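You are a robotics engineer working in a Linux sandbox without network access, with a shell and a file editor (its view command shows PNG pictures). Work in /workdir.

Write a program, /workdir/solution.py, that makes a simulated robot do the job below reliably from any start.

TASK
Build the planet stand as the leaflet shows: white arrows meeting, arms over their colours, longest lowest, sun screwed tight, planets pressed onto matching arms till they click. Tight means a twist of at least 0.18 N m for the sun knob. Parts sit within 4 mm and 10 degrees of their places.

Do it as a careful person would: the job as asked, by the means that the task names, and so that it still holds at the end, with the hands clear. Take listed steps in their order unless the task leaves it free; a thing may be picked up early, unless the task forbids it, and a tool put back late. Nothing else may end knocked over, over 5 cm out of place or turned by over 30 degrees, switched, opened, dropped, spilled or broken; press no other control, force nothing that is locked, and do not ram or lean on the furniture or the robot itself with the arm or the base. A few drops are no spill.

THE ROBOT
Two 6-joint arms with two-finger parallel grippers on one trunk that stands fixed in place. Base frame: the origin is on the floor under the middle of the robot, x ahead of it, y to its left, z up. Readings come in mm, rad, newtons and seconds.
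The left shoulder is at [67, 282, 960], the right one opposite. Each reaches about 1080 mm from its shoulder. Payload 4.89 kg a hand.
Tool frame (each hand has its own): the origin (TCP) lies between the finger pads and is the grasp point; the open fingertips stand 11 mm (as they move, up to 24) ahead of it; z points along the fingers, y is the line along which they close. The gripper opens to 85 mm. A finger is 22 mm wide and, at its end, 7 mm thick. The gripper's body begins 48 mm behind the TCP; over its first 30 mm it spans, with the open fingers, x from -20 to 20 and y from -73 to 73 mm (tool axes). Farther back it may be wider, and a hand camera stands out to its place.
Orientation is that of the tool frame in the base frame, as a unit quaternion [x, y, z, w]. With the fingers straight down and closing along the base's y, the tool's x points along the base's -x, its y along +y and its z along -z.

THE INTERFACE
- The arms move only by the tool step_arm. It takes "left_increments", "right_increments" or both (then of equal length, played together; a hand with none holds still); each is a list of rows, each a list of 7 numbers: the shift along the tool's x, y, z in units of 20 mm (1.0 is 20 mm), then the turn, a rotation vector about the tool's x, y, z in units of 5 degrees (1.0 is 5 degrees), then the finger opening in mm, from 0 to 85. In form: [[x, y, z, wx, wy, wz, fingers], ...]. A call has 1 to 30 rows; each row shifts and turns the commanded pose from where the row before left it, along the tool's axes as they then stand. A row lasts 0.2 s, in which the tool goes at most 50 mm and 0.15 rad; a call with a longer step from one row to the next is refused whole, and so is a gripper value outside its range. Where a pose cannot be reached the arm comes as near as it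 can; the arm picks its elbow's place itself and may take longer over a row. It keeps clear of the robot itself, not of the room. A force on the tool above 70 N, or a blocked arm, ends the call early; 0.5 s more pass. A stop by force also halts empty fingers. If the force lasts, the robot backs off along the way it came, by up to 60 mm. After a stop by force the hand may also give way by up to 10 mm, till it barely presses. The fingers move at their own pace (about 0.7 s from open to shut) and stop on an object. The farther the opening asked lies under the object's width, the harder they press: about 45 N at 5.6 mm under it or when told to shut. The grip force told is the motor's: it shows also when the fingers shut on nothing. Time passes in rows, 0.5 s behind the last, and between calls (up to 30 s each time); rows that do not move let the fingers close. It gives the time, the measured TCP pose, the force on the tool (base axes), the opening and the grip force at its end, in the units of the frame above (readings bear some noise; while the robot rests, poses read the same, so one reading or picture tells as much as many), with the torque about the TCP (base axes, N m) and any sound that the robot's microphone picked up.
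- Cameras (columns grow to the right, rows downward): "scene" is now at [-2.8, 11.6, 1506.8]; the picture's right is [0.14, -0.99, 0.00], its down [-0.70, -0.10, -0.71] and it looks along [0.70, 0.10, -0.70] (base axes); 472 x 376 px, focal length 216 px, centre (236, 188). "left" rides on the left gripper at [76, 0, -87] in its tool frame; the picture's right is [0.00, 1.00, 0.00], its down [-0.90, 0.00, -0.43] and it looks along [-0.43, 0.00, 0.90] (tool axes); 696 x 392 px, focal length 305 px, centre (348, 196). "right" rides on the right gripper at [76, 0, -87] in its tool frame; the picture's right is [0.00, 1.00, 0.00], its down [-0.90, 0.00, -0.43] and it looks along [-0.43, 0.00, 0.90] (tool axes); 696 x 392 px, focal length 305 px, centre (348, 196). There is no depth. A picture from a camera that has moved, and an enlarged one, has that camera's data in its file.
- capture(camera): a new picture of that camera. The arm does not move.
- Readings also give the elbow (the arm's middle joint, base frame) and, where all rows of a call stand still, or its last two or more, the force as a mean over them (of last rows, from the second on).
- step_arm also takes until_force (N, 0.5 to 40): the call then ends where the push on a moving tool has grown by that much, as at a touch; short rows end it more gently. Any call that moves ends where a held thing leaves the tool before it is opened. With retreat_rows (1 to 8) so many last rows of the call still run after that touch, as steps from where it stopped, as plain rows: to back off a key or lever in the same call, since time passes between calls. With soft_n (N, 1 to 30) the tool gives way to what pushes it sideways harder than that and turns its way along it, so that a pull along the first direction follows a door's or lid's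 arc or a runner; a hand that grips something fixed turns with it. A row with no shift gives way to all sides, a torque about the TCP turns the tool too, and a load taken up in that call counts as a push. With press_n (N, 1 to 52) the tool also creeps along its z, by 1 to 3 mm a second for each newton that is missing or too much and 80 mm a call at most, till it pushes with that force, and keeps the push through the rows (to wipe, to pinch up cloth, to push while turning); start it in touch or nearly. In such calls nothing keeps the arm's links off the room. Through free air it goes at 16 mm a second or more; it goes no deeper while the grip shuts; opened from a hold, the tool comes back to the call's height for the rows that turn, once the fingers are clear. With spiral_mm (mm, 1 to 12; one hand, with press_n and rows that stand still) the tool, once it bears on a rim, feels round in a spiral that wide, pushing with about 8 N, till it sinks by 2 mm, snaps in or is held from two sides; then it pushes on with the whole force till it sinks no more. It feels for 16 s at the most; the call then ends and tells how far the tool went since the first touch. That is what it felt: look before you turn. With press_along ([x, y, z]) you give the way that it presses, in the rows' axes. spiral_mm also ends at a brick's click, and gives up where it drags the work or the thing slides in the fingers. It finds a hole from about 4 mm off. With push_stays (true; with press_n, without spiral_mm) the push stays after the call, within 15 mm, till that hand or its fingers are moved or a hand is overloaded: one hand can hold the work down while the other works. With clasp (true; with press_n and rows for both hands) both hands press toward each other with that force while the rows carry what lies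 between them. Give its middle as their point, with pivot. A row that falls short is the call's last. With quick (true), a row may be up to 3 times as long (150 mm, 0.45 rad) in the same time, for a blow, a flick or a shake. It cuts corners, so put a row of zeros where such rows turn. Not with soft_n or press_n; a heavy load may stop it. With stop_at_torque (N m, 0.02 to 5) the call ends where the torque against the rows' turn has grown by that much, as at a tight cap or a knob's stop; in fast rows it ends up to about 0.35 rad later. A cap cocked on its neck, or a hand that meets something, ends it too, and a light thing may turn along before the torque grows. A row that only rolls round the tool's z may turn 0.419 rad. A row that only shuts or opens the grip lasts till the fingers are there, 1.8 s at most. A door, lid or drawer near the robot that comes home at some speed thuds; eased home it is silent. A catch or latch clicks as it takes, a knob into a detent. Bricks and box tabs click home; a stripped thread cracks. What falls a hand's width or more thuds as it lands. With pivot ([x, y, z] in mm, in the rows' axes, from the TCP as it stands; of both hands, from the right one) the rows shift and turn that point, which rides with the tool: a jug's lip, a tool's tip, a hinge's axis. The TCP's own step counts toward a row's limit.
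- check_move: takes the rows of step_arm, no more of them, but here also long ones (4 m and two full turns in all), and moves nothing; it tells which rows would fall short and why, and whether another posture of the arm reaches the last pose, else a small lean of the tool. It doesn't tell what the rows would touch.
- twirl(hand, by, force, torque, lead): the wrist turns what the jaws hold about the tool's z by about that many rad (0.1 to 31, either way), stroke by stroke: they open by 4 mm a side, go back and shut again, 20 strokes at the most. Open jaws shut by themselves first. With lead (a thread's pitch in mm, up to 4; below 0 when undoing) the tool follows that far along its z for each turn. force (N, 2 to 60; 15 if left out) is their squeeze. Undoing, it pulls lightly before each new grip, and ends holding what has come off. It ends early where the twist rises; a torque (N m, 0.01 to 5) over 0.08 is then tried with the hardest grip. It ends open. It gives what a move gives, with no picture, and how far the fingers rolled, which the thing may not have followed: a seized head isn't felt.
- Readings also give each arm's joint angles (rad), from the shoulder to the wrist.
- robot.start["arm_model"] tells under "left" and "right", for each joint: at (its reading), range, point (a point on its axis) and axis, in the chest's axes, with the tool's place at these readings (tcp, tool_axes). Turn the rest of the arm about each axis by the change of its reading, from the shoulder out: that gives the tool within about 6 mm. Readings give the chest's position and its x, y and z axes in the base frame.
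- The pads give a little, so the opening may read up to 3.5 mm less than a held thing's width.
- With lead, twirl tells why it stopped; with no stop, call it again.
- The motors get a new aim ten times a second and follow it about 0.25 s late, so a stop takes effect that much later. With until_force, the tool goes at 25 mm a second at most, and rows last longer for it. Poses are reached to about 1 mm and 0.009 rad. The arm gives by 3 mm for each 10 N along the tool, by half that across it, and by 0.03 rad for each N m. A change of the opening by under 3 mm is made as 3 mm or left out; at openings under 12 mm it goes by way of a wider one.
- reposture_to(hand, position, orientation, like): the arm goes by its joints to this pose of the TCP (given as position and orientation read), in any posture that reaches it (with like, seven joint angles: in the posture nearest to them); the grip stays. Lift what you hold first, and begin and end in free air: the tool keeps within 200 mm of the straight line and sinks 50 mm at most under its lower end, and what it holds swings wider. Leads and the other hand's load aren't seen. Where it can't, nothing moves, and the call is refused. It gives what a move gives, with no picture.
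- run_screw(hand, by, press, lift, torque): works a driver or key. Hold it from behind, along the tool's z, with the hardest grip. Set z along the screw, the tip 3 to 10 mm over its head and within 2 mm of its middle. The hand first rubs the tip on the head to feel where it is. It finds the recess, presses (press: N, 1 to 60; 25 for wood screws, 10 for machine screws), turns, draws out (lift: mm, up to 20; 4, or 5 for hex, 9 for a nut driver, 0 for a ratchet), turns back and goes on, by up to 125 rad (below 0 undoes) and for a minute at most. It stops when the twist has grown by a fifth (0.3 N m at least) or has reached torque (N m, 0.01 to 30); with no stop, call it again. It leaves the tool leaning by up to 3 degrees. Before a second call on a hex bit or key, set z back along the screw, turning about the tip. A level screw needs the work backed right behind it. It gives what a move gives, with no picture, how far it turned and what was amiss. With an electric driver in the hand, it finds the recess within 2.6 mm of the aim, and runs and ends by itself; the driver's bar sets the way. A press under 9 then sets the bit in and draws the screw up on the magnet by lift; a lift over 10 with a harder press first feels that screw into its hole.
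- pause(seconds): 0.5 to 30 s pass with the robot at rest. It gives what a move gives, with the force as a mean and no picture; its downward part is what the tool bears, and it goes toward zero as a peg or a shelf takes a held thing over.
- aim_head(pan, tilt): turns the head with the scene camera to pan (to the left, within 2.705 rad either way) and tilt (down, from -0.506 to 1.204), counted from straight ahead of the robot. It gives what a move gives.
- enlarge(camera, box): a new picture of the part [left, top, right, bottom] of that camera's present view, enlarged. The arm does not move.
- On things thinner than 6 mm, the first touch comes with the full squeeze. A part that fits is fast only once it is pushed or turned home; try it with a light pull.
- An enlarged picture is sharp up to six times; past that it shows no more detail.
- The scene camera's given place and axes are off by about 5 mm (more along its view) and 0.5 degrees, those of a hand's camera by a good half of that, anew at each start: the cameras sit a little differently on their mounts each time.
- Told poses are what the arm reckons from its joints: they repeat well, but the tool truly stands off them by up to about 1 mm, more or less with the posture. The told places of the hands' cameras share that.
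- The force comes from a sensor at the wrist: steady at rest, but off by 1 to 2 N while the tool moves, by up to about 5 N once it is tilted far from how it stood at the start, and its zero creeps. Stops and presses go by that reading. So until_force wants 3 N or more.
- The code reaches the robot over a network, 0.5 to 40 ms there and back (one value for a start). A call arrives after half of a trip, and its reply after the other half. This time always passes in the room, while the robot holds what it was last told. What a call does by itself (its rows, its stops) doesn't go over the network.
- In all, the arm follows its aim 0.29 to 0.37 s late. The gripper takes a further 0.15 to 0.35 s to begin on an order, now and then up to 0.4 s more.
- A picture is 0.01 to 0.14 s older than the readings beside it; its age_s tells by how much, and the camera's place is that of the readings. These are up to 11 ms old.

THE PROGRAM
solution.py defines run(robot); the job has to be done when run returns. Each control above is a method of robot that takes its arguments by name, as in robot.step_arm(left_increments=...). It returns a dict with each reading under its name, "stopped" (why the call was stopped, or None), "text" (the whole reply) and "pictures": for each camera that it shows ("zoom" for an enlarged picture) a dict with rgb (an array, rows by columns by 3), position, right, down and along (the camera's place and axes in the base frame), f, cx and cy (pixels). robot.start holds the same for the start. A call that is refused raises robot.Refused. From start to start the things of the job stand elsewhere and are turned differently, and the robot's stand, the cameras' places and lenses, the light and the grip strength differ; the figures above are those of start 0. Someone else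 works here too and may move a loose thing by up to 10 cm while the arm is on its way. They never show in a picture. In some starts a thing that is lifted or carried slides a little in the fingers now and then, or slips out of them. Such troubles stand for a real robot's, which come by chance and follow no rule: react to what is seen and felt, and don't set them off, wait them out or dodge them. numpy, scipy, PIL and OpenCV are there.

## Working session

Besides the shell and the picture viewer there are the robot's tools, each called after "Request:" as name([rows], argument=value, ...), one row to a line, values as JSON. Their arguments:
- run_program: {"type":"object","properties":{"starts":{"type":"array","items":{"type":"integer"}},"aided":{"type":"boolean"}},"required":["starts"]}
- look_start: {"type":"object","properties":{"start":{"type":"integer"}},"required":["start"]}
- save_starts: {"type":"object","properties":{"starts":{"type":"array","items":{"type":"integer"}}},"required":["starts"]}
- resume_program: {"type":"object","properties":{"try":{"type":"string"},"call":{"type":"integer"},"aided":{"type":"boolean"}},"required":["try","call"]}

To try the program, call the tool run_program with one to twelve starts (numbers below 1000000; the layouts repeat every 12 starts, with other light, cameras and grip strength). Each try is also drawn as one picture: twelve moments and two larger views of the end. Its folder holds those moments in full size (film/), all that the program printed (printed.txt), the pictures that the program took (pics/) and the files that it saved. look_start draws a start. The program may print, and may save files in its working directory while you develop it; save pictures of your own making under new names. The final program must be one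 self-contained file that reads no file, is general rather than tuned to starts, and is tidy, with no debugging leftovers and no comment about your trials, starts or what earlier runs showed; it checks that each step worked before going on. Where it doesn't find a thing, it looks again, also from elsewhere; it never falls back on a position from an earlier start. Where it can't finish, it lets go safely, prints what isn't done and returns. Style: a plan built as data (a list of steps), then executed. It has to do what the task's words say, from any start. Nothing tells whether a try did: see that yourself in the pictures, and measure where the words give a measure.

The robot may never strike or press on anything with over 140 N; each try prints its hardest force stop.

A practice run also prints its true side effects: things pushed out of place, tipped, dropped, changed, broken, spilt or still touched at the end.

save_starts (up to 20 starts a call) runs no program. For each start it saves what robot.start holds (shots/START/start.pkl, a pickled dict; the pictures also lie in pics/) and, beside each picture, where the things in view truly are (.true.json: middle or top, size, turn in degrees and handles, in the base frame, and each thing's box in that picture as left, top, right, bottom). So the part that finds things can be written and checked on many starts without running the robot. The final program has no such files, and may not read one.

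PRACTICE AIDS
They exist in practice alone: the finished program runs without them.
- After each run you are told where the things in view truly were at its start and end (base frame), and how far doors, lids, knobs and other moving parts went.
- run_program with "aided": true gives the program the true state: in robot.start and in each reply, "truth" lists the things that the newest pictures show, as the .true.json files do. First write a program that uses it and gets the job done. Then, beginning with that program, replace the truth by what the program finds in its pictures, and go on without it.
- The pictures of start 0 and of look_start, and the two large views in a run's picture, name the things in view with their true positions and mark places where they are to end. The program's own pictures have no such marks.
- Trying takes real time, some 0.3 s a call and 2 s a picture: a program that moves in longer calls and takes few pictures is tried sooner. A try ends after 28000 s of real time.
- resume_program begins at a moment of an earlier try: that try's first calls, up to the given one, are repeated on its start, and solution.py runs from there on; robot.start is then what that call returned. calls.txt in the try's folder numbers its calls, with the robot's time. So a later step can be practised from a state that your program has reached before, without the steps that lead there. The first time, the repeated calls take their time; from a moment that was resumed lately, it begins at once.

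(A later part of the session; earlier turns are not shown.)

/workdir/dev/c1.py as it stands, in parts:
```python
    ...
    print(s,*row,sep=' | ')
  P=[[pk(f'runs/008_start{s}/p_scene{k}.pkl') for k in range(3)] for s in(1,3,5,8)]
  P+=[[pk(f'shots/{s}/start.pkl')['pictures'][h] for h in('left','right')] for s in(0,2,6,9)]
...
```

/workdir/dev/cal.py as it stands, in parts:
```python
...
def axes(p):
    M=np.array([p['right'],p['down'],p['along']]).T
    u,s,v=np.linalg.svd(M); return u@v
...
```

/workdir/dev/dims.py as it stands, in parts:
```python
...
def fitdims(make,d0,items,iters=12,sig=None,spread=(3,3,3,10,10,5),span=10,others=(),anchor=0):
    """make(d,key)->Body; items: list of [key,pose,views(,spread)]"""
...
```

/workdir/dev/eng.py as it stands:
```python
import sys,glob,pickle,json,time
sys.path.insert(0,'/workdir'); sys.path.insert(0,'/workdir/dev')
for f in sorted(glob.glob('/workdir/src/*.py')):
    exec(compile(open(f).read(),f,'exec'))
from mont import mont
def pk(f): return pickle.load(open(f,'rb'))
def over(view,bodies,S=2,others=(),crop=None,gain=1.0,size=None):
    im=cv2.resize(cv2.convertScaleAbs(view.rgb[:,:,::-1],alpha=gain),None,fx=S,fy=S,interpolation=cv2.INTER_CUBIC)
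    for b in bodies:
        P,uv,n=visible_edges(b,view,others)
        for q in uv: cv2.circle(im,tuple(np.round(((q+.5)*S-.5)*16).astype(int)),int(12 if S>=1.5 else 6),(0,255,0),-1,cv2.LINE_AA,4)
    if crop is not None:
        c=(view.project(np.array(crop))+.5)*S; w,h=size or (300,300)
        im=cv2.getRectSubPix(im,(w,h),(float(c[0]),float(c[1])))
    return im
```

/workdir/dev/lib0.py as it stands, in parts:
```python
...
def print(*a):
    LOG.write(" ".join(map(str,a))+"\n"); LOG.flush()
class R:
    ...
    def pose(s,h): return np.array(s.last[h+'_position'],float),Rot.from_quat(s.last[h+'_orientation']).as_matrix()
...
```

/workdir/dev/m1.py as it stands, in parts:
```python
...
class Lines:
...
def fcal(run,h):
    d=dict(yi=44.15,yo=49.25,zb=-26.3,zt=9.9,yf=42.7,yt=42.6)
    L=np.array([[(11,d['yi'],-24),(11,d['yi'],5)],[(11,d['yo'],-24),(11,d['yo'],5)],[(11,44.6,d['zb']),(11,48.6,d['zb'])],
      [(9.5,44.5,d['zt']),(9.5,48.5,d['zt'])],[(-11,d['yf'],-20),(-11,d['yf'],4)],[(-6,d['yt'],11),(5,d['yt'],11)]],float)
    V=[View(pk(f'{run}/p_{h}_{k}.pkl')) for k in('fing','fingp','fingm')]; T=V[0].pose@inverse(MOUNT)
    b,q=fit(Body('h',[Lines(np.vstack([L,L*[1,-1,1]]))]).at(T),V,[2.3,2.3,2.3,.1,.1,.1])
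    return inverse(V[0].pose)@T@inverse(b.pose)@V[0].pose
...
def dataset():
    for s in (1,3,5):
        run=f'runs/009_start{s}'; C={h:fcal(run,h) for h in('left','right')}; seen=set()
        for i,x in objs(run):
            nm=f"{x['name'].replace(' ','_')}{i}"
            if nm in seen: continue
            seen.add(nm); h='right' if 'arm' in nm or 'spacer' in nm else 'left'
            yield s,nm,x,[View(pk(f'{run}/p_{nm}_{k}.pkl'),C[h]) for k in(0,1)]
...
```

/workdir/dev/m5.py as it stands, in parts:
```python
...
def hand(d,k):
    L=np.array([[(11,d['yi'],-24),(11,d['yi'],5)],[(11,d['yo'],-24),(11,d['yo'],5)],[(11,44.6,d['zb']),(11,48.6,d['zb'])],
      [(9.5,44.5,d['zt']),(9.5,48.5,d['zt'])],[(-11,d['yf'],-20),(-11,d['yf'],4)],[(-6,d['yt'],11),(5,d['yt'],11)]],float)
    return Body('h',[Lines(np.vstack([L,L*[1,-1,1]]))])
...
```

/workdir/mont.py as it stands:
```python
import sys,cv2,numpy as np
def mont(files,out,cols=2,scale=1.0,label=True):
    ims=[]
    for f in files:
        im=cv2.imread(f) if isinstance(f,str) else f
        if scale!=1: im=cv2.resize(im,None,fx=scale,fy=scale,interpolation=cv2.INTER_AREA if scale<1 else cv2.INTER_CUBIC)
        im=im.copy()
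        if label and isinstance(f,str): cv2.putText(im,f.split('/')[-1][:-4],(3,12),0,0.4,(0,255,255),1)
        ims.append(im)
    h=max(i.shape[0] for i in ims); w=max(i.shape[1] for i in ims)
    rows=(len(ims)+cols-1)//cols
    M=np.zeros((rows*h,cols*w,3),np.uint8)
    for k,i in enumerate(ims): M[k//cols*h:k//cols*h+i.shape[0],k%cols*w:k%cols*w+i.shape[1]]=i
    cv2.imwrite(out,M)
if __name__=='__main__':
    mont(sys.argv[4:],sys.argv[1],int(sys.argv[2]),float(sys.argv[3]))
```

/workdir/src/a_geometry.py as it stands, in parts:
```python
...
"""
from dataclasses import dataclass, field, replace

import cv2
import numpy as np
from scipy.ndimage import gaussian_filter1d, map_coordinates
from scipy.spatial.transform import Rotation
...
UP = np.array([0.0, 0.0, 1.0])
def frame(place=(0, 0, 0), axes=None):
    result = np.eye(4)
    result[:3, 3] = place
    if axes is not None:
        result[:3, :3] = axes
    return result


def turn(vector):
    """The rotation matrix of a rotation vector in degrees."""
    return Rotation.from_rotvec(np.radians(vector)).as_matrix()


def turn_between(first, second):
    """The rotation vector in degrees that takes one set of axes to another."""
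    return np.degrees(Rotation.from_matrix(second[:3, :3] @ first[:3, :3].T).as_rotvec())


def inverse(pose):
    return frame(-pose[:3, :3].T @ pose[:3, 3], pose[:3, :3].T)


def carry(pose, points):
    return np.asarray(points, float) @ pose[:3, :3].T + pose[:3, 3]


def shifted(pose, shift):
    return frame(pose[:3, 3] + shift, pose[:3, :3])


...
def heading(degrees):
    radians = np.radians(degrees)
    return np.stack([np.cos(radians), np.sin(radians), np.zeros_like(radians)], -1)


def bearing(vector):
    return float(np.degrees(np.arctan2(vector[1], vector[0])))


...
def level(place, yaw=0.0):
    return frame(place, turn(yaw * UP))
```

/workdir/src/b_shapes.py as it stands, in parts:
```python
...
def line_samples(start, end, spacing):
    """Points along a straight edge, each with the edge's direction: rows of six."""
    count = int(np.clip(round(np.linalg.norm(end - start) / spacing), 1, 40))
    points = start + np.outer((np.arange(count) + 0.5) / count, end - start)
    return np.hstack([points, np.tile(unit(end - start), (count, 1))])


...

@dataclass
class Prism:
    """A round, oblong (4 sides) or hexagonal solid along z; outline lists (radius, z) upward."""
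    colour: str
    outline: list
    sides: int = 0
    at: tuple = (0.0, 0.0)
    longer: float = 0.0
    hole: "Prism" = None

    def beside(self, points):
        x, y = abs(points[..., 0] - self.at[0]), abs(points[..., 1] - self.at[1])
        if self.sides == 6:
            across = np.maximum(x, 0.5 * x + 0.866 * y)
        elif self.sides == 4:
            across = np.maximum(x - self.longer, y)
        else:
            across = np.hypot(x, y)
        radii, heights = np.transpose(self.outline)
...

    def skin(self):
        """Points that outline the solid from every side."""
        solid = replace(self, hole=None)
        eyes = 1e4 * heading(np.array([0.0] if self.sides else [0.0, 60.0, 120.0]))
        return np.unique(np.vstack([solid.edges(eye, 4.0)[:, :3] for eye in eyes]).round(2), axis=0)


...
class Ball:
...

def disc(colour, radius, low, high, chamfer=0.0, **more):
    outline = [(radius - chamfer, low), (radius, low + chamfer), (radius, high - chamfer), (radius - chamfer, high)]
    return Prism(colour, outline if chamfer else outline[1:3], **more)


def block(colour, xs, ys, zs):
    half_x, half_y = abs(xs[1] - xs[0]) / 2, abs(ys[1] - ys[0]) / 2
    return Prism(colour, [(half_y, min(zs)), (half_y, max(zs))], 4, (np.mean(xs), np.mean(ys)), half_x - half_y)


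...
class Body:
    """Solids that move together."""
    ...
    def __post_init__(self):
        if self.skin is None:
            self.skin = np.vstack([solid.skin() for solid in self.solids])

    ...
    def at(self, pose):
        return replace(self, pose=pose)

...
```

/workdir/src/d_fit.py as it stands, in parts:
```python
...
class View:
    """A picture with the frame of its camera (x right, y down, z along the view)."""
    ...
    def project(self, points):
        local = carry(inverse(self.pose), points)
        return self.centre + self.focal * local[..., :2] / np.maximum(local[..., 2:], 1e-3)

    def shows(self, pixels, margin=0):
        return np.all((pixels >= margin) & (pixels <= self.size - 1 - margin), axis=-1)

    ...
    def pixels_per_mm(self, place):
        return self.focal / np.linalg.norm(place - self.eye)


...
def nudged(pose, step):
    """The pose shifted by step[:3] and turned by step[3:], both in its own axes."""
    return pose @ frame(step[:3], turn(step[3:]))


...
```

View /workdir/v/a.png

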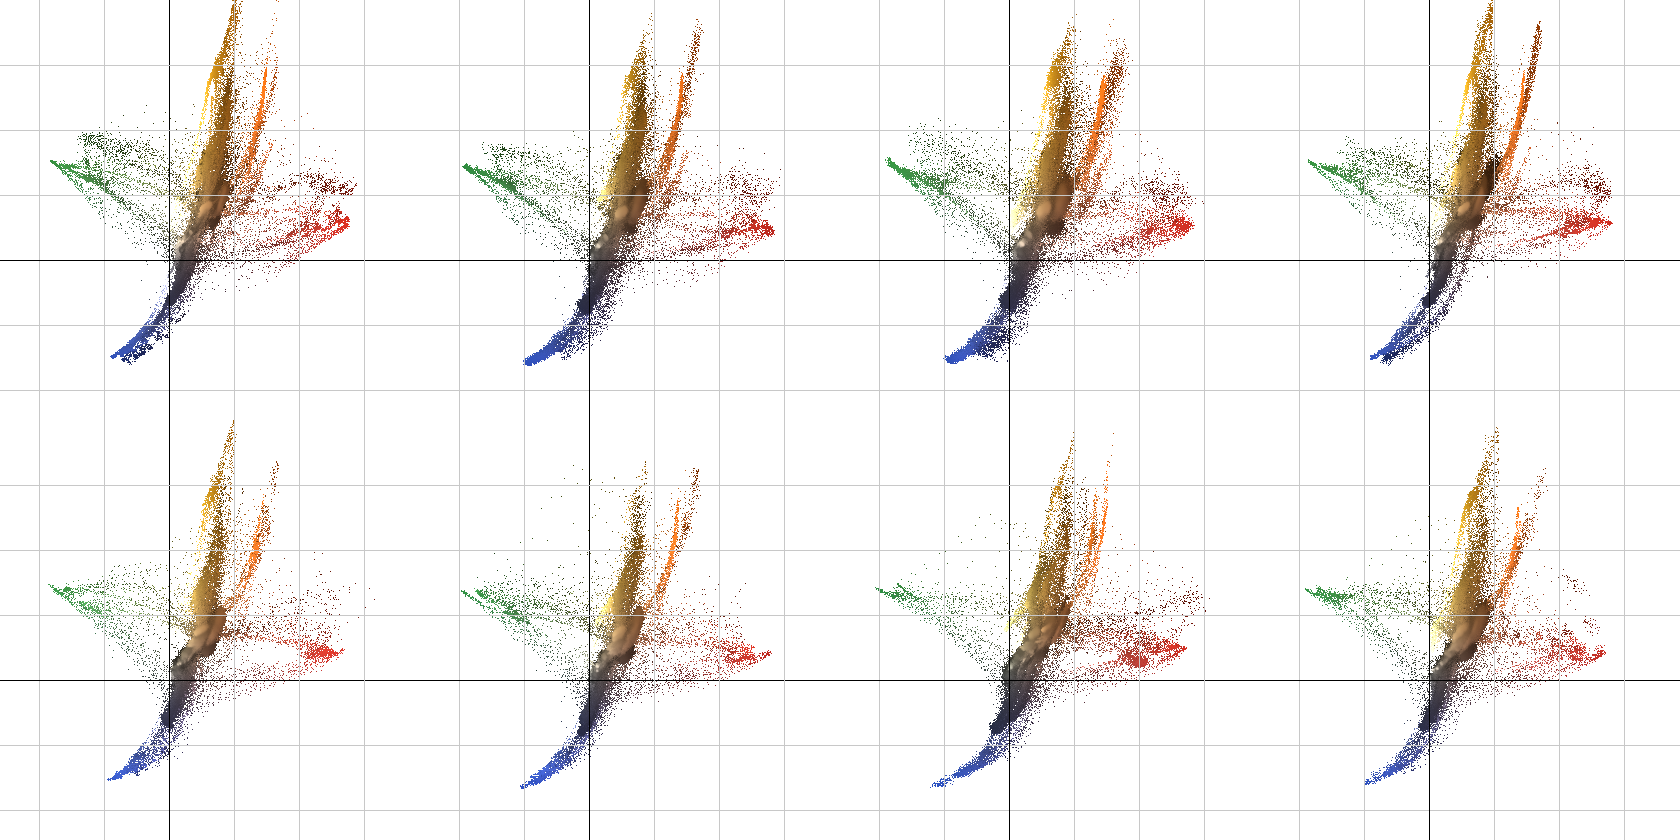

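```bash
cd /workdir && cat > dev/m6.py <<'E'
from m1 import *
from dims import fitdims
def tri(apex,foot,half,z): 
    P=np.array([(0,apex,z),(half,foot,z),(-half,foot,z)],float); return np.stack([P,np.roll(P,1,0)],1)
def ba(d,k):
    T=d['T']
    return Body('p',[Prism('m',[(d['R'],-d['H']),(d['R'],-d['c']),(d['Rt'],0)]),Lines(tri(d['ap'],d['ft'],d['hw'],.1)),
     Prism('b',[(6,0),(6,T-15.2),(4.3,T-11.5)],6),Prism('b',[(4,T-11.5),(4,T-1.5),(3,T)])])
I=[];d=dict(R=100,H=24,c=3,Rt=97,ap=82,ft=94.5,hw=12.5,T=124)
for s in(1,3,5):
    run=f'runs/009_start{s}'
    for h in('left','right'):
        C=fcal(run,h); V=[View(pk(f'{run}/p_{h}_{k}.pkl'),C) for k in('base0','post3','post5','arrow0','arrow1','arrow3','arrow5')]
        b,q=fit(ba(d,0).at(level([860,35,773],90)),V,[2,2,2,.1,.1,1]); I.append([0,b.pose,V,[2,2,2,.05,.05,1]])
d=fitdims(ba,d,I,span=14,iters=14,sig=dict(T=2,H=1,c=1,Rt=1)); print([(i[1][:3,3].round(1),round(bearing(i[1][:3,0]),1)) for i in I])
ims=[over(I[k][2][0],[ba(d,0).at(I[k][1])],1.2,gain=1.5) for k in(0,3)]
R=pk('dev/m1.pkl'); D=[(s,nm,x,V,r[3]) for (s,nm,x,V),r in zip(dataset(),R)]
def di(d,k):
    hole=disc('b',6.35,-8,5,sides=6); z=d['t']+.1
    L=[[d['s0']*heading(np.array(a+s*d['a0']))+z*UP,d['s1']*heading(np.array(a+s*d['a1']))+z*UP] for a in(0.,120.,180.,240.,300.) for s in(-1,1)]
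    return Body('d',[disc('b',d['r'],d['t'],5,hole=hole),disc('n',d['R'],-8,d['t'],hole=hole),Lines(np.vstack([tri(d['ap'],d['ft'],d['hw'],z),L]))])
I=[];d=dict(r=18,R=81,t=-5.5,ap=80,ft=61,hw=12,s0=23,s1=55,a0=11,a1=11)
for s,nm,x,V,p in D:
    if 'dial' in nm:
        r=max((fit(di(d,0).at(nudged(p,np.array([0,0,0,0,0,a*1.]))),V,[1,1,1,1,1,2]) for a in(0,90,180,270)),key=lambda r:r[1]); I.append([0,r[0].pose,V]); print(x['yaw'],bearing(r[0].pose[:3,0]),r[1])
d=fitdims(di,d,I,span=8)
ims+=[over(v,[di(d,0).at(I[1][1])],2.2,crop=I[1][1][:3,3],size=(835,560)) for v in I[1][2]]
mont(ims,'v/a.png',2)
E
python3 dev/m6.py
```

```text
{'R': (99.74, 0.04), 'H': (22.5, 0.09), 'c': (8.07, 0.08), 'Rt': (95.78, 0.04), 'ap': (81.78, 0.06), 'ft': (94.24, 0.03), 'hw': (12.6, 0.06), 'T': (124.95, 0.05)} inl 0.67
[(array([859.3,  34.2, 775. ]), 89.4), (array([859.4,  35.9, 771.7]), 89.9), (array([859.9,  35.5, 771.6]), 90.0), (array([860.2,  32.4, 770. ]), 89.9), (array([861. ,  34.8, 770.8]), 90.2), (array([859.3,  35.2, 772.3]), 90.0)]
-65.0 115.2274918816443 0.725925925925926
81.0 -99.62914469774546 0.7492537313432835
-172.0 8.650026858910493 0.7946026986506747
{'r': (18.17, 0.06), 'R': (79.5, 0.07), 't': (-4.16, 0.15), 'ap': (81.51, 0.29), 'ft': (61.3, 0.18), 'hw': (14.47, 0.27), 's0': (23.01, 0.5), 's1': (55.0, 0.5), 'a0': (12.24, 0.21), 'a1': (11.36, 0.08)} inl 0.87
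```

View /workdir/v/a.png

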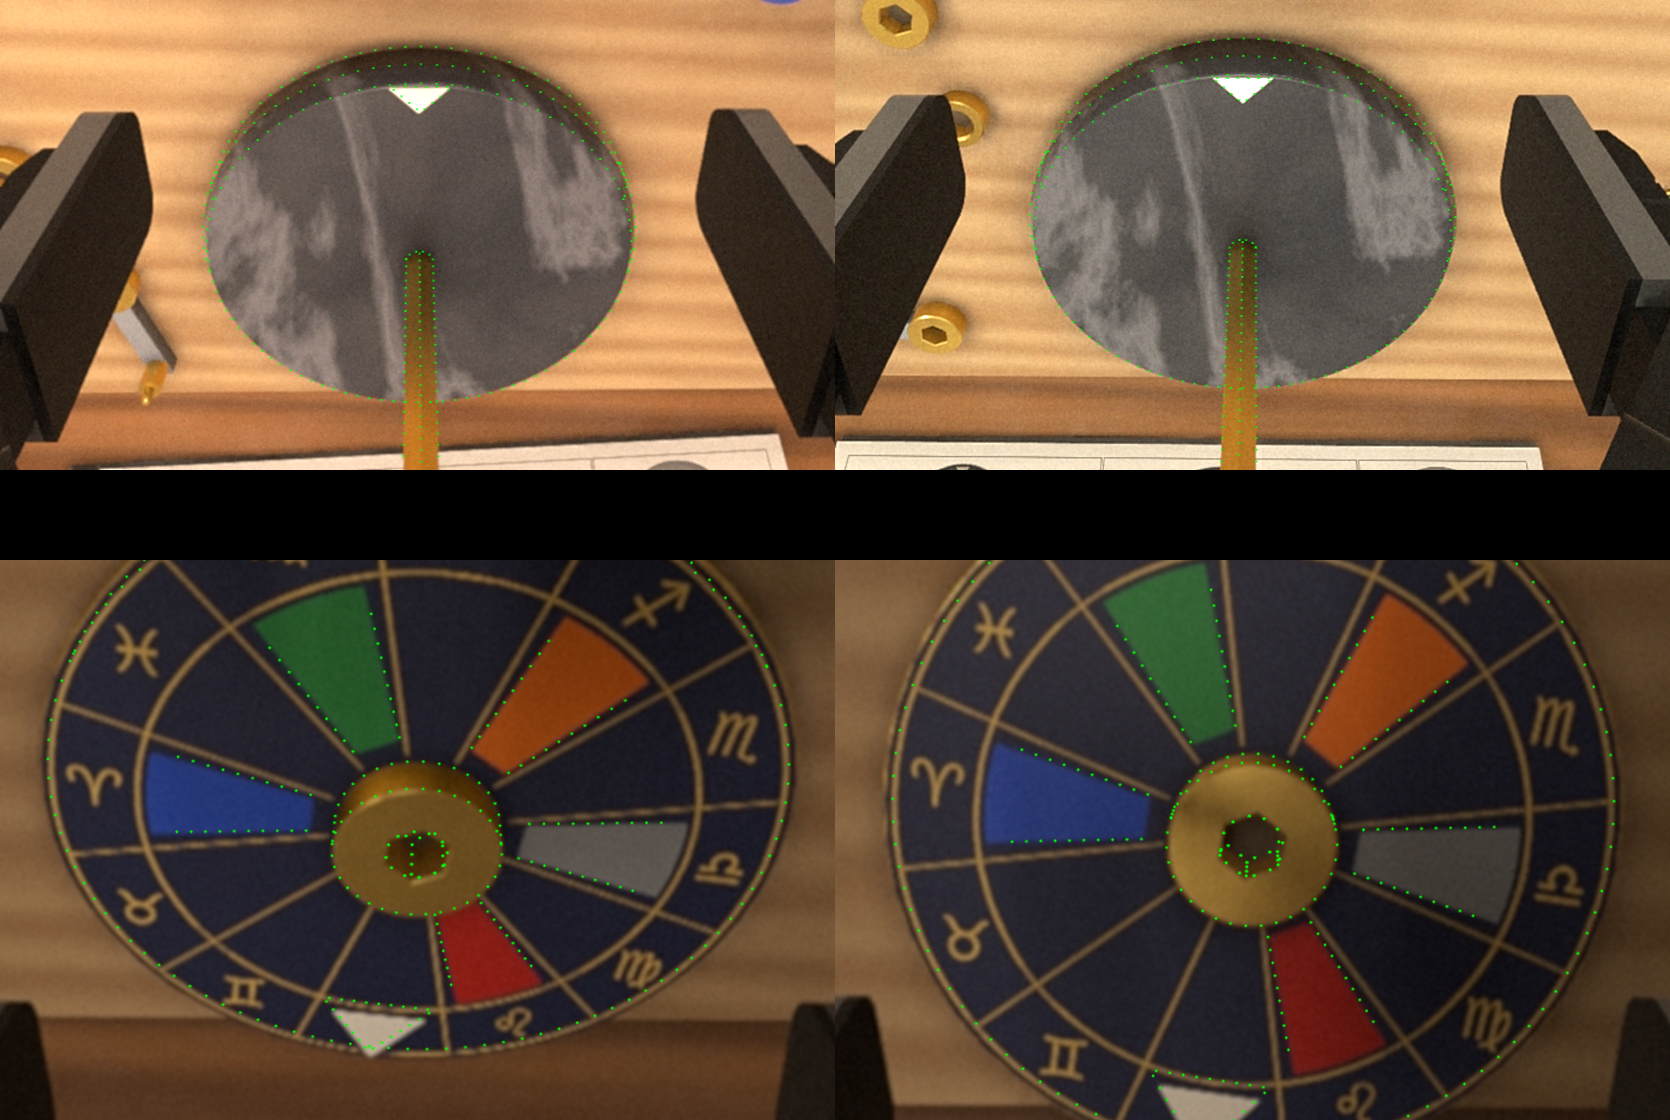

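```bash
cd /workdir && python3 - <<'E'
s=open('src/a_geometry.py').read()
s=s.replace("from dataclasses import dataclass, field, replace\n","from dataclasses import dataclass, field, replace\nfrom functools import cached_property\nfrom itertools import product\n").replace("gaussian_filter1d, map_coordinates","gaussian_filter1d")
s=s.replace('''    return np.asarray(points, float) @ pose[:3, :3].T + pose[:3, 3]
''','''    return np.asarray(points, float) @ pose[:3, :3].T + pose[:3, 3]
''')
s=s.replace("    radians = np.radians(degrees)\n","    radians = np.radians(np.asarray(degrees, float))\n")
s=s.rstrip()+'''


def span(low, high, step):
    return np.arange(low, high + step / 2, step, dtype=float)


def grid(xs, ys, height):
    return np.stack(np.meshgrid(xs, ys, [height]), -1).reshape(-1, 3)


'''
open('src/a_geometry.py','w').write(s)

s=open('src/b_shapes.py').read()
s=s.replace("/ spacing), 1, 40))","/ spacing), 1, 120))")
s=s.replace("    def skin(self):\n        \"\"\"Points that","    @cached_property\n    def skin(self):\n        \"\"\"Points that")
s=s.replace("    def skin(self):\n        return np.vstack([circle","    @cached_property\n    def skin(self):\n        return np.vstack([circle")
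s=s.replace("def disc(colour",'''@dataclass
class Print:
    """Straight edges of a pattern on a surface, each given by its two ends."""
    ends: np.ndarray
    colour: str = None

    def distance(self, points):
        return np.full(points.shape[:-1], np.inf)

    def edges(self, eye, spacing):
        return np.vstack([line_samples(start, end, spacing) for start, end in np.asarray(self.ends, float)])

    @cached_property
    def skin(self):
        return np.reshape(self.ends, (-1, 3))


def disc(colour''')
s=s.replace("solid.skin() for","solid.skin for")
s=s.rstrip()+'''


def gap_between(first, second):
    """The least distance between two bodies; below zero where they overlap."""
    gap = second.distance(first.points()).min()
    return gap if gap > 45 else min(gap, first.distance(second.points()).min())


'''
open('src/b_shapes.py','w').write(s)
E
cat > src/c_parts.py <<'E'
# --------------------------------------------------------------------------
# The kit.  A ring's origin is the middle of its hole, a knob's the middle of
# its ball, the base's the foot of the post.  z is up when a part is in place;
# x runs along an arm, and the white arrows lie on y.
# --------------------------------------------------------------------------

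ARM_LENGTHS = {"blue": 122.0, "orange": 104.0, "red": 88.0, "green": 72.0, "grey": 56.0}
SECTORS = {"blue": 0.0, "red": 120.0, "grey": 180.0, "orange": 240.0, "green": 300.0}
PLANET_RADII = {"grey": 12.0, "green": 14.0, "red": 13.0, "orange": 17.0, "blue": 16.0}
BASE_HEIGHT, TRAY_HEIGHT = 23.5, 9.0
HEX_HEIGHT, POST_HEIGHT = 113.0, 125.0
BOSS_TOP, PEG_TOP = 17.0, 25.0


@dataclass(eq=False)
class Part(Body):
    """width is what the fingers span; marks pair a colour with points that show it."""
    knob: bool = False
    keyed: bool = False
    width: float = 0.0
    marks: list = ()

    @property
    def depth(self):
        """How far the underside lies below the origin."""
        return -self.skin[:, 2].min()


def around(radius, z=0.0, count=16):
    return radius * heading(np.arange(count) * 360 / count) + z * UP


def arrow(tip, foot, z):
    corners = np.array([(0, tip, z), (12, foot, z), (-12, foot, z)], float)
    inside = np.vstack([corners.mean(0), (corners + corners.mean(0)) / 2])
    return Print(np.stack([corners, np.roll(corners, 1, 0)], 1)), ("white", inside)


def hexagonal_hole(low, high):
    return disc("brass", 6.4, low, high, sides=6)


def make_post():
    return Body("post", [
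        Prism("brass", [(6, 0), (6, HEX_HEIGHT - 3.4), (4.3, HEX_HEIGHT + 0.4)], sides=6),
        Prism("brass", [(4, HEX_HEIGHT + 0.4), (4, POST_HEIGHT - 1.5), (3, POST_HEIGHT)])])


def make_base():
    outline, white = arrow(82, 94.3, 0.1)
    marble = Prism("marble", [(100, -BASE_HEIGHT), (100, -8), (96, 0)])
    marks = [("marble", np.vstack([around(50), around(75), around(93, count=32), around(97, -18, 32)])),
             ("brass", np.outer(span(20, 110, 10), UP)), white]
    return Part("base", [marble, outline], keyed=True, marks=marks)


def make_dial():
    outline, white = arrow(81.5, 65.5, -4.9)
    corners = np.array([[[radius * heading(angle + side) - 4.9 * UP for radius in (23, 61)]
                         for side in (-11.5, 11.5)] for angle in SECTORS.values()])
    hole = hexagonal_hole(-8, 5)
    solids = [disc("brass", 18, -5, 5, hole=hole), disc("navy", 81.5, -8, -5, hole=hole),
              outline, Print(corners.reshape(-1, 2, 3))]
    marks = [("brass", around(14, 3)), ("navy", 45 * heading(span(30, 330, 60)) - 5 * UP), white]
    marks += [(colour, np.outer(span(30, 54, 8), heading(angle)) - 5 * UP) for colour, angle in SECTORS.items()]
    return Part("dial", solids, keyed=True, width=36, marks=marks)


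def make_arm(colour):
    length = ARM_LENGTHS[colour]
    solids = [disc("brass", 14, -5, 5, 0.6, hole=hexagonal_hole(-5, 5)),
              block(colour, (12, length + 7), (-6, 6), (-5, 3)),
              disc("brass", 5.8, 3, BOSS_TOP, at=(length, 0)),
              Prism("brass", [(2.5, BOSS_TOP), (2.5, PEG_TOP - 1.5), (1.2, PEG_TOP)], at=(length, 0))]
    marks = [("brass", around(11, 3)), (colour, grid(span(22, length - 14, 5), (-3, 3), 0))]
    return Part(f"{colour} arm", solids, keyed=True, width=28, marks=marks)


def make_spacer():
    hole = Prism("brass", [(8.35, -5), (7.35, -4), (7.35, 4), (8.35, 5)])
    marks = [("brass", np.vstack([around(10, 4), around(10.5, -1)])), ("not brass", around(20))]
    return Part("spacer", [disc("brass", 12.5, -5, 5, 0.6, hole=hole)], width=25, marks=marks)


def make_knob(name, colour, radius, collar, length, bore):
    ball, end = Ball(colour, radius), -radius - length
    hole = Prism("brass", [(bore + 1.4, end), (bore, end + 1.5), (bore, end + 7)])
    marks = [(colour, 0.85 * ball.skin[::2]), (f"not {colour}", around(1.7 * radius))]
    solids = [ball, disc("brass", collar, end, -np.sqrt(radius ** 2 - collar ** 2), hole=hole)]
    return Part(name, solids, knob=True, width=2 * radius, marks=marks)


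def make_planet(colour):
    return make_knob(f"{colour} planet", colour, PLANET_RADII[colour], 7.4, 7.0, 2.9)


def make_sun():
    return make_knob("sun", "brass", 20.0, 13.0, 10.0, 4.0)


def make_tray():
    return Body("tray", [block("wood", (-440, 440), (-165, 165), (-TRAY_HEIGHT, 0))])


E
cat > src/e_spot.py <<'E'
# --------------------------------------------------------------------------
# Spotting parts by their colours
# --------------------------------------------------------------------------

SHADES = {"marble": ("marble", "grey", "navy", "white"),
          "navy": ("marble", "navy", "white", *SECTORS)}


class Colours:
    """Which pixels of a view show which colour, less those that known things explain."""

    def __init__(self, view, known=()):
        self.view = view
        red, green, blue = np.moveaxis(cv2.GaussianBlur(view.rgb, (0, 0), 0.6) + 6, 2, 0)
        warm, yellow = np.log(red / green), np.log(green / blue)
        neutral = (abs(warm - 0.06) < 0.15) & (yellow < 0.21)
        self.masks = {
            "brass": (yellow - warm > 0.3) & (warm > 0) & (warm < 0.56) & (yellow > 0.45) | (green > 240),
            "orange": (warm > 0.57) & (warm < 1) & (yellow > 0.68),
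            "red": (warm > 0.75) & (yellow < 0.65),
            "green": (warm < -0.15) & (yellow > 0.1),
            "blue": (yellow < -0.33) & (warm < -0.04) & (blue > 60),
            "grey": neutral & (yellow > -0.15) & (green > 45),
            "marble": neutral & (green < 140),
            "navy": (yellow < 0.1) & (green < 75),
            "white": (warm < 0.2) & (yellow < 0.3) & (green > 125),
            "wood": (warm > 0.2) & (yellow > 0.2)}
        for body in known:
            self.erase(body)

    def erase(self, body, margin=3.0):
        for solid in body.solids:
            if solid.colour not in (None, "wood"):
                points = carry(body.pose, solid.skin)
                outline = cv2.convexHull(np.clip(self.view.project(points), -9999, 9999).round().astype(np.int32))
                covered = cv2.fillConvexPoly(np.zeros(self.view.rgb.shape[:2], np.uint8), outline, 1)
                width = int(np.clip(2 * margin * self.view.pixels_per_mm(points.mean(0)), 1, 40))
                cv2.polylines(covered, [outline], True, 1, width)
                for colour in SHADES.get(solid.colour, [solid.colour] if solid.colour in self.masks else self.masks):
                    self.masks[colour] &= covered == 0

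    def share(self, colour, points):
        """The share of the points (along the last axis) that show the colour."""
        pixels = self.view.project(points)
        columns, rows = np.moveaxis(np.clip(pixels.round(), 0, self.view.size - 1).astype(int), -1, 0)
        shown = self.masks[colour.split()[-1]][rows, columns] & self.view.shows(pixels)
        return (shown != colour.startswith("not ")).mean(-1)

    def likeness(self, part, places, axes):
        shares = [self.share(colour, places[..., None, :] + points @ axes.T) for colour, points in part.marks]
        return np.exp(np.mean(np.log(np.maximum(shares, 0.05)), axis=0))

    def spot(self, part, places):
        """The part, level, at the best of the places for its origin, or None."""
        colour, points = part.marks[0]
        places = places[self.share(colour, places[:, None] + points[::len(points) // 8]) > 0.45]
        places = places[self.share(colour, places[:, None] + points) > 0.55]
        if len(places) == 0:
            return None
        yaws = span(0, 357, 3) if part.keyed else [0.0]
        scores = np.array([self.likeness(part, places, turn(yaw * UP)) for yaw in yaws])
        best_yaw, best_place = np.unravel_index(scores.argmax(), scores.shape)
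        if scores.max() < 0.66:
            return None
        alike = (scores[best_yaw] > scores.max() - 0.03) & (np.linalg.norm(places - places[best_place], axis=1) < 8)
        return part.at(level(places[alike].mean(0), yaws[best_yaw]))


E
cat > dev/t1.py <<'E'
from eng import *
from c1 import truth
kit=[make_base(),make_dial()]+[make_arm(c) for c in ARM_LENGTHS]+[make_sun()]+[make_planet(c) for c in PLANET_RADII]+[make_spacer()]*5
ims=[]
for s in(1,3,5,8):
  for k in range(3):
    v=View(pk(f'runs/008_start{s}/p_scene{k}.pkl')); C=Colours(v); t=time.time(); found=[]
    for p in kit:
        z=772 if p.name=='base' else 747+(p.width/2 if p.knob else p.depth)
        g=grid(span(540,1030,2.5),span(-600,720,2.5),z); g=g[v.shows(v.project(g))]
        b=C.spot(p,g)
        if b is not None:
            found.append((b,float(C.likeness(b,b.place,b.pose[:3,:3])))); C.erase(b)
            if p.name=='base': C.erase(make_post().at(b.pose))
    print(s,k,round(time.time()-t,1),[(b.name,round(q,2)) for b,q in found])
    ims.append(over(v,[b for b,q in found],1.2))
mont(ims,'v/a.png',3)
E
python3 dev/t1.py
```

```text
1 0 2.2 [('dial', 1.0), ('sun', 0.99), ('grey planet', 0.95), ('green planet', 0.92), ('red planet', 0.98), ('orange planet', 0.88), ('blue planet', 0.82)]
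1 1 3.0 [('base', 0.89), ('dial', 0.96), ('green arm', 1.0), ('grey arm', 1.0), ('sun', 0.98), ('grey planet', 0.72), ('blue planet', 0.79), ('spacer', 0.98)]
1 2 1.7 [('blue arm', 1.0), ('orange arm', 1.0), ('red arm', 1.0), ('green arm', 1.0), ('grey arm', 1.0), ('grey planet', 0.87), ('spacer', 1.0), ('spacer', 1.0), ('spacer', 1.0), ('spacer', 1.0), ('spacer', 0.97)]
3 0 3.1 [('dial', 1.0), ('sun', 0.94), ('grey planet', 1.0), ('green planet', 0.99), ('red planet', 0.97), ('orange planet', 0.99), ('blue planet', 0.85)]
3 1 2.7 [('base', 0.98), ('dial', 1.0), ('blue arm', 1.0), ('green arm', 1.0), ('grey arm', 1.0), ('spacer', 1.0), ('spacer', 1.0), ('spacer', 0.98)]
3 2 1.5 [('blue arm', 1.0), ('orange arm', 1.0), ('red arm', 0.98), ('grey arm', 1.0), ('grey planet', 0.81), ('spacer', 1.0), ('spacer', 1.0), ('spacer', 1.0), ('spacer', 1.0), ('spacer', 0.81)]
5 0 1.5 [('dial', 1.0), ('sun', 0.99), ('grey planet', 0.99), ('green planet', 1.0), ('red planet', 0.99), ('orange planet', 0.89), ('blue planet', 0.95)]
5 1 3.4 [('base', 0.95), ('orange arm', 0.66), ('red arm', 0.63), ('sun', 0.97), ('grey planet', 0.91), ('green planet', 0.74), ('spacer', 1.0), ('spacer', 0.92)]
5 2 1.4 [('blue arm', 0.97), ('orange arm', 1.0), ('red arm', 1.0), ('green arm', 1.0), ('grey arm', 0.89), ('grey planet', 0.67), ('spacer', 1.0), ('spacer', 1.0), ('spacer', 1.0), ('spacer', 0.77), ('spacer', 0.85)]
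8 0 1.5 [('dial', 1.0), ('green arm', 0.66), ('sun', 0.74), ('grey planet', 0.98), ('red planet', 0.98), ('orange planet', 0.98), ('blue planet', 0.93)]
8 1 3.2 [('base', 0.94), ('orange arm', 1.0), ('red arm', 0.85), ('green arm', 1.0), ('grey arm', 1.0), ('sun', 0.97), ('grey planet', 0.84), ('spacer', 1.0)]
8 2 1.5 [('blue arm', 1.0), ('orange arm', 1.0), ('red arm', 0.98), ('spacer', 1.0), ('spacer', 1.0), ('spacer', 1.0), ('spacer', 1.0), ('spacer', 1.0)]
```

```bash
cd /workdir && sed -i 's/scores.max() < 0.66/scores.max() < 0.7/' src/e_spot.py && cat > src/f_arm.py <<'E'
# --------------------------------------------------------------------------
# The robot's arms and hands
# --------------------------------------------------------------------------

DOWN = np.diag([-1.0, 1.0, -1.0])
CAMERA_MOUNT = frame((76.3, 0, -87.1), turn([0, -25.47, 0]) @ turn([0, 0, 90]))
HAND_FOCAL, HAND_PICTURE, SCENE_PICTURE = 304.8, np.array([696, 392]), np.array([472, 376])
WIDE_OPEN = 85.0
LINK_RADIUS = 50.0


class Trouble(Exception):
    """A step did not work as it should."""


def leaning(azimuth, lean, roll=0.0):
    """Tool axes with the wrist leaning toward the azimuth; without roll the camera is on top."""
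    return turn(azimuth * UP) @ turn([0, lean, 0]) @ turn(roll * UP) @ DOWN


def fingertip(opening):
    """How far the fingertips stand ahead of the TCP."""
    return float(np.interp(opening, (12, 28, 35, 50, 70, 85), (24.1, 23.6, 23.0, 20.9, 16.2, 11.0)))


@lru_cache(maxsize=None)
def make_hand(shut, opened):
    """The room that the fingers take between two openings, and the rest of the hand."""
    tip, inner, outer = fingertip(shut), shut / 2, opened / 2
    fingers = [block("hand", (-half, half), (side * near, side * far), (tip - 40, end))
               for side in (-1, 1) for half, near, far, end in ((11, inner, outer + 7, tip),
                                                                (9, inner + 7, outer + 16, tip - 12))]
    links = max(62, outer + 31)
    palm = [block("hand", (-20, 20), (-links, links), (-95, tip - 42)), disc("hand", 40, -215, -92),
            block("hand", (-55, -20), (-17, 17), (-112, -69)), block("hand", (65, 100), (-21, 21), (-118, -83)),
            block("hand", (30, 72), (-8, 8), (-132, -112))]
    return Body("fingers", fingers), Body("palm", palm)


def make_finger_marks():
    """The edges of the wide open fingers that the hand's camera sees."""
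    ends = np.array([[(11, 44.15, -24), (11, 44.15, 5)], [(11, 49.25, -24), (11, 49.25, 5)],
                     [(11, 44.6, -26.3), (11, 48.6, -26.3)], [(9.5, 44.5, 9.9), (9.5, 48.5, 9.9)],
                     [(-11, 42.7, -20), (-11, 42.7, 4)], [(-6, 42.6, 11), (5, 42.6, 11)]])
    return Body("finger marks", [Print(np.vstack([ends, ends * [1, -1, 1]]))])


class Arm:
    """The postures of one arm, with its elbow up."""

    def __init__(self, model, chest):
        points, sideways = np.array(model["point"]), np.array(model["axis"][1])
        self.shoulder = points[0] + chest
        self.offset = (points[6] - points[0]) @ sideways
        self.upper, self.fore = (np.linalg.norm(np.cross(points[end] - points[start], sideways))
                                 for start, end in ((1, 3), (3, 4)))
        self.wrist = np.linalg.norm(points[6] - points[5])
        self.flange = np.linalg.norm(model["tcp"] - points[6])

    def posture(self, pose):
        """The angles (pan, then the wrist's pitch, side and roll) and the wrist's two joints."""
        outer = pose[:3, 3] - self.flange * pose[:3, 2]
        away = outer - self.shoulder
        pan = bearing(away) - np.degrees(np.arcsin(np.clip(self.offset / np.hypot(*away[:2]), -1, 1)))
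        ahead = heading(pan)
        local = np.array([ahead, (-ahead[1], ahead[0], 0), UP]) @ pose[:3, :3] @ DOWN
        pitch, side, roll = np.arctan2(local[0, 2], local[2, 2]), -np.arcsin(local[1, 2]), np.arctan2(*local[1, :2])
        inner = outer - self.wrist * (np.cos(pitch) * ahead - np.sin(pitch) * UP)
        return np.array([pan, *np.degrees([pitch, side, roll])]), inner, outer

    def strain(self, pose, leeway=0.0):
        """Zero for an easy pose, growing toward the arm's limits, infinite beyond them."""
        (_, pitch, side, roll), inner, _ = self.posture(pose)
        reach = np.sqrt(max(np.sum((inner - self.shoulder) ** 2) - self.offset ** 2, 0))
        spare = self.upper + self.fore - reach
        if not 18 - 2 * leeway < spare < 600 or abs(roll) > 169 + leeway or abs(side) > 65 or not -80 < pitch < 55:
            return np.inf
        return max(1 - spare / 70, 0) ** 2 + max(abs(roll) - 160, 0) / 30 + (side / 65) ** 4

    def links(self, pose):
        """Points along the middle of the forearm and the wrist."""
        (pan, *_), inner, outer = self.posture(pose)
        sideways = heading(pan + 90)
        end = inner - self.offset * sideways
        line = end - self.shoulder
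        reach = np.linalg.norm(line)
        along = (self.upper ** 2 - self.fore ** 2 + reach ** 2) / (2 * reach)
        elbow = self.shoulder + (along * line + np.sqrt(max(self.upper ** 2 - along ** 2, 0))
                                 * np.cross(line, sideways)) / reach
        return np.vstack([np.linspace(elbow, end, 10), np.linspace(end, inner, 4), np.linspace(inner, outer, 4)])

    def blend(self, start, end):
        """Poses a short way apart between two poses, with the wrist's joints turning evenly."""
        first, last = self.posture(start)[0], self.posture(end)[0]
        count = int(max(np.linalg.norm(end[:3, 3] - start[:3, 3]) / 30, np.linalg.norm(last - first) / 7)) + 1
        return [frame(place, turn(pan * UP) @ turn([0, pitch, 0]) @ turn([side, 0, 0]) @ turn(roll * UP) @ DOWN)
                for place, (pan, pitch, side, roll)
                in zip(np.linspace(start[:3, 3], end[:3, 3], count + 1)[1:], np.linspace(first, last, count + 1)[1:])]


class Hand:
    """One arm's gripper, camera and force sensor.  held is the part in it, in the tool's frame."""

    def __init__(self, robot, side):
        self.robot, self.side = robot, side
        self.arm = Arm(robot.start["arm_model"][side], np.array(robot.start["chest position"]))
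        self.reply = robot.start
        self.opening = WIDE_OPEN
        self.correction = np.eye(4)
        self.held = None

    def reading(self, name):
        return np.array(self.reply[f"{self.side}_{name}"], float)

    @property
    def pose(self):
        return frame(self.reading("position"), Rotation.from_quat(self.reading("orientation")).as_matrix())

    @property
    def load(self):
        """The held part where it is now."""
        return self.held.at(self.pose @ self.held.pose)

    def bodies(self):
        width = round(float(self.reading("width")))
        return [body.at(self.pose) for body in make_hand(width, width)]

    def send(self, rows, **options):
        """Plays the rows; tells why they were stopped, if they were."""
        for first in range(0, len(rows), 30):
            played = [[*map(float, row), float(self.opening)] for row in rows[first:first + 30]]
            self.reply = self.robot.step_arm(**{f"{self.side}_increments": played}, **options)
            if self.reply["stopped"]:
                break
        return self.reply["stopped"]

    def rest(self, rows=1, **options):
        return self.send([np.zeros(6)] * rows, **options)

    def follow(self, poses, pace=45.0, **options):
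        """Goes through the poses, by at most pace mm a row."""
        rows, last = [], self.pose
        for pose in poses:
            shift, rotation = np.split(np.r_[pose[:3, 3] - last[:3, 3], turn_between(last, pose)] .reshape(2, 3)
                                       @ last[:3, :3], 2)
            count = int(max(np.linalg.norm(shift) / pace, np.linalg.norm(rotation) / 8.3)) + 1
            rows += [np.r_[shift[0] @ turn(rotation[0] * done / count) / 20, rotation[0] / 5] / count
                     for done in range(count)]
            last = pose
        return self.send(rows, **options)

    def move(self, pose, pace=20.0, **options):
        return self.follow([pose], pace, **options)

    def shift(self, shift, pace=20.0, **options):
        return self.move(shifted(self.pose, shift), pace, **options)

    def settle(self, pose, within=0.35):
        """Takes up what is left between the tool and a pose close by."""
        for _ in range(3):
            off = np.linalg.norm(pose[:3, 3] - self.pose[:3, 3])
            if off < within and np.linalg.norm(turn_between(self.pose, pose)) < within:
                return
            self.move(pose)

    def grip(self, opening):
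        if opening != self.opening:
            self.opening = opening
            self.rest()

    def holds(self):
        return self.held is not None and self.held.width - 5.5 < self.reading("width") < self.held.width + 3

    def look(self, point=None, size=None):
        """The whole picture, or an enlarged one that is size mm high round a point."""
        if point is None:
            return View(self.robot.capture(camera=self.side)["pictures"][self.side], self.correction)
        local = carry(inverse(self.pose @ CAMERA_MOUNT), point)
        depth = max(local[2], 30)
        half = HAND_PICTURE / 2 * np.clip(size * HAND_FOCAL / depth / HAND_PICTURE[1], 1 / 6, 0.98)
        middle = np.clip(HAND_PICTURE / 2 + HAND_FOCAL * local[:2] / depth, half, HAND_PICTURE - half)
        box = [int(round(edge)) for edge in (*(middle - half), *(middle + half))]
        return View(self.robot.enlarge(camera=self.side, box=box)["pictures"]["zoom"], self.correction)

    def calibrate(self):
        """Finds from the open fingers how the camera sits on its mount."""
        views = [self.look(carry(self.pose, (0, side * 44, -8)), 45) for side in (-1, 1)]
        tool = views[0].told @ inverse(CAMERA_MOUNT)
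        seen, share = fit(make_finger_marks().at(tool), views, (2.5, 2.5, 2.5, 0.1, 0.1, 0.1))
        if share > 0.6:
            self.correction = inverse(CAMERA_MOUNT) @ inverse(seen.pose) @ tool @ CAMERA_MOUNT
        return share > 0.6


E
python3 - <<'E'
s=open('/workdir/src/a_geometry.py').read()
s=s.replace("from functools import cached_property","from functools import cached_property, lru_cache")
open('/workdir/src/a_geometry.py','w').write(s)
s=open('/workdir/src/f_arm.py').read()
a=s.index("            shift, rotation = np.split"); b=s.index("            last = pose")
s=s[:a]+'''            shift, rotation = np.array([pose[:3, 3] - last[:3, 3], turn_between(last, pose)]) @ last[:3, :3]
            count = int(max(np.linalg.norm(shift) / pace, np.linalg.norm(rotation) / 8.3)) + 1
            rows += [np.r_[shift @ turn(rotation * done / count) / 20, rotation / 5] / count for done in range(count)]
'''+s[b:]
open('/workdir/src/f_arm.py','w').write(s)
E
cat > dev/t2.py <<'E'
from eng import *
for s in(1,3):
  for h in('left','right'):
    st=pk(f'shots/{s}/start.pkl'); A=Arm(st['arm_model'][h],np.array(st['chest position']))
    if s==1: print(vars(A))
    for k in(2,5):
        p=pk(f'runs/009_start{s}/p_{h}_arrow{k}.pkl')['state']; T=frame(p[h+'_position'],Rotation.from_quat(p[h+'_orientation']).as_matrix())
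        q=np.degrees(p[h+'_joint angles']); print(A.posture(T)[0].round(1),[round(x,1) for x in(q[0],q[1]+q[3]-q[4],q[5]-90,q[6])],A.links(T)[0].round(),p[h+'_elbow'],round(A.strain(T),2))
# wall
ims=[]
for s in range(12):
    v=View(pk(f'shots/{s}/start.pkl')['pictures']['scene'])
for s in(1,3,5,8):
    v=View(pk(f'runs/008_start{s}/p_scene.pkl')); im=cv2.resize(v.rgb[:,:,::-1].astype(np.uint8),None,fx=3,fy=3,interpolation=cv2.INTER_CUBIC)
    y0=135 if s==8 else 35
    for dy,c in((600,(0,255,0)),(650,(0,255,255)),(700,(0,0,255))):
        for z in(0,740):
            uv=(v.project(np.array([[600,y0+dy,z],[1400,y0+dy,z]]))+.5)*3; cv2.line(im,tuple(uv[0].astype(int)),tuple(uv[1].astype(int)),c,1)
    ims.append(im[350:1000,250:700])
mont(ims,'v/a.png',4)
E
python3 dev/t2.py
```

```text
{'shoulder': array([ 60.1, 420. , 959.9]), 'offset': np.float64(-133.97401000000002), 'upper': np.float64(424.9945822478918), 'fore': np.float64(391.94343355144065), 'wrist': np.float64(141.48978761734008), 'flange': np.float64(142.0)}
[ -18.1  -19.5   11.2 -125.7] [np.float64(19.7), np.float64(-19.1), np.float64(11.7), np.float64(-124.2)] [ 337.  329. 1269.] [299.2, 326.9, 1298.9] 0.0
[-22.  -22.    3.3 163.2] [np.float64(22.5), np.float64(-22.0), np.float64(3.6), np.float64(163.6)] [ 350.  303. 1248.] [312.1, 308.1, 1283.8] 0.11
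{'shoulder': array([  60.1, -420. ,  959.9]), 'offset': np.float64(134.1001), 'upper': np.float64(424.96606091230467), 'fore': np.float64(391.9299705346118), 'wrist': np.float64(141.44578466677612), 'flange': np.float64(142.10017593233303)}
[  26.8  -21.3   -5.5 -167.6] [np.float64(27.5), np.float64(-21.2), np.float64(5.8), np.float64(168.3)] [ 359. -269. 1222.] [329.1, -272.1, 1253.9] 0.25
[ 23.1 -18.5 -13.  120.8] [np.float64(24.8), np.float64(-18.0), np.float64(13.5), np.float64(-119.0)] [ 347. -298. 1249.] [316.2, -294.2, 1275.0] 0.0
[ -18.1  -19.2   11.1 -125.6] [np.float64(19.6), np.float64(-18.8), np.float64(11.6), np.float64(-124.2)] [ 337.  330. 1269.] [300.1, 327.1, 1298.0] 0.0
[-22.1 -22.1   3.8 163.3] [np.float64(22.6), np.float64(-22.1), np.float64(3.9), np.float64(163.8)] [ 349.  303. 1248.] [310.9, 307.9, 1283.9] 0.11
[  26.8  -21.8   -5.3 -167.4] [np.float64(27.5), np.float64(-21.7), np.float64(5.5), np.float64(168.1)] [ 359. -269. 1222.] [328.2, -272.9, 1255.1] 0.25
[ 23.1 -18.3 -12.7 120.9] [np.float64(24.7), np.float64(-18.1), np.float64(13.2), np.float64(-119.3)] [ 347. -298. 1249.] [315.9, -294.1, 1275.1] 0.0
```

```bash
cd /workdir && python3 - <<'E'
s=open('/workdir/src/f_arm.py').read()
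s=s.replace('''        self.wrist = np.linalg.norm(points[6] - points[5])
        self.flange = np.linalg.norm(model["tcp"] - points[6])''','''        self.wrist, self.flange = abs(np.array(model["axis"][5:]) @ (model["tcp"] - points[5]))''')
open('/workdir/src/f_arm.py','w').write(s)
E
python3 dev/t2.py | sed 's/np.float64//g'
```

```text
{'shoulder': array([ 60.1, 420. , 959.9]), 'offset': (-133.97401000000002), 'upper': (424.9945822478918), 'fore': (391.94343355144065), 'wrist': (99.97216), 'flange': (242.05)}
[ -19.7  -19.2   11.7 -124.2] [(19.7), (-19.1), (11.7), (-124.2)] [ 302.  334. 1299.] [299.2, 326.9, 1298.9] 0.0
[-22.5 -22.    3.5 163.6] [(22.5), (-22.0), (3.6), (163.6)] [ 315.  315. 1284.] [312.1, 308.1, 1283.8] 0.12
{'shoulder': array([  60.1, -420. ,  959.9]), 'offset': (134.1001), 'upper': (424.96606091230467), 'fore': (391.9299705346118), 'wrist': (100.02745), 'flange': (242.12850000000003)}
[  27.5  -21.2   -5.8 -168.3] [(27.5), (-21.2), (5.8), (168.3)] [ 332. -278. 1254.] [329.1, -272.1, 1253.9] 0.28
[ 24.8 -18.1 -13.6 119.1] [(24.8), (-18.0), (13.5), (-119.0)] [ 319. -300. 1275.] [316.2, -294.2, 1275.0] 0.0
[ -19.6  -18.9   11.6 -124.1] [(19.6), (-18.8), (11.6), (-124.2)] [ 302.  334. 1298.] [300.1, 327.1, 1298.0] 0.0
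[-22.6 -22.1   3.9 163.8] [(22.6), (-22.1), (3.9), (163.8)] [ 314.  314. 1284.] [310.9, 307.9, 1283.9] 0.13
[  27.5  -21.7   -5.6 -168.1] [(27.5), (-21.7), (5.5), (168.1)] [ 331. -279. 1255.] [328.2, -272.9, 1255.1] 0.27
[ 24.7 -18.  -13.2 119.3] [(24.7), (-18.1), (13.2), (-119.3)] [ 319. -301. 1275.] [315.9, -294.1, 1275.1] 0.0
```

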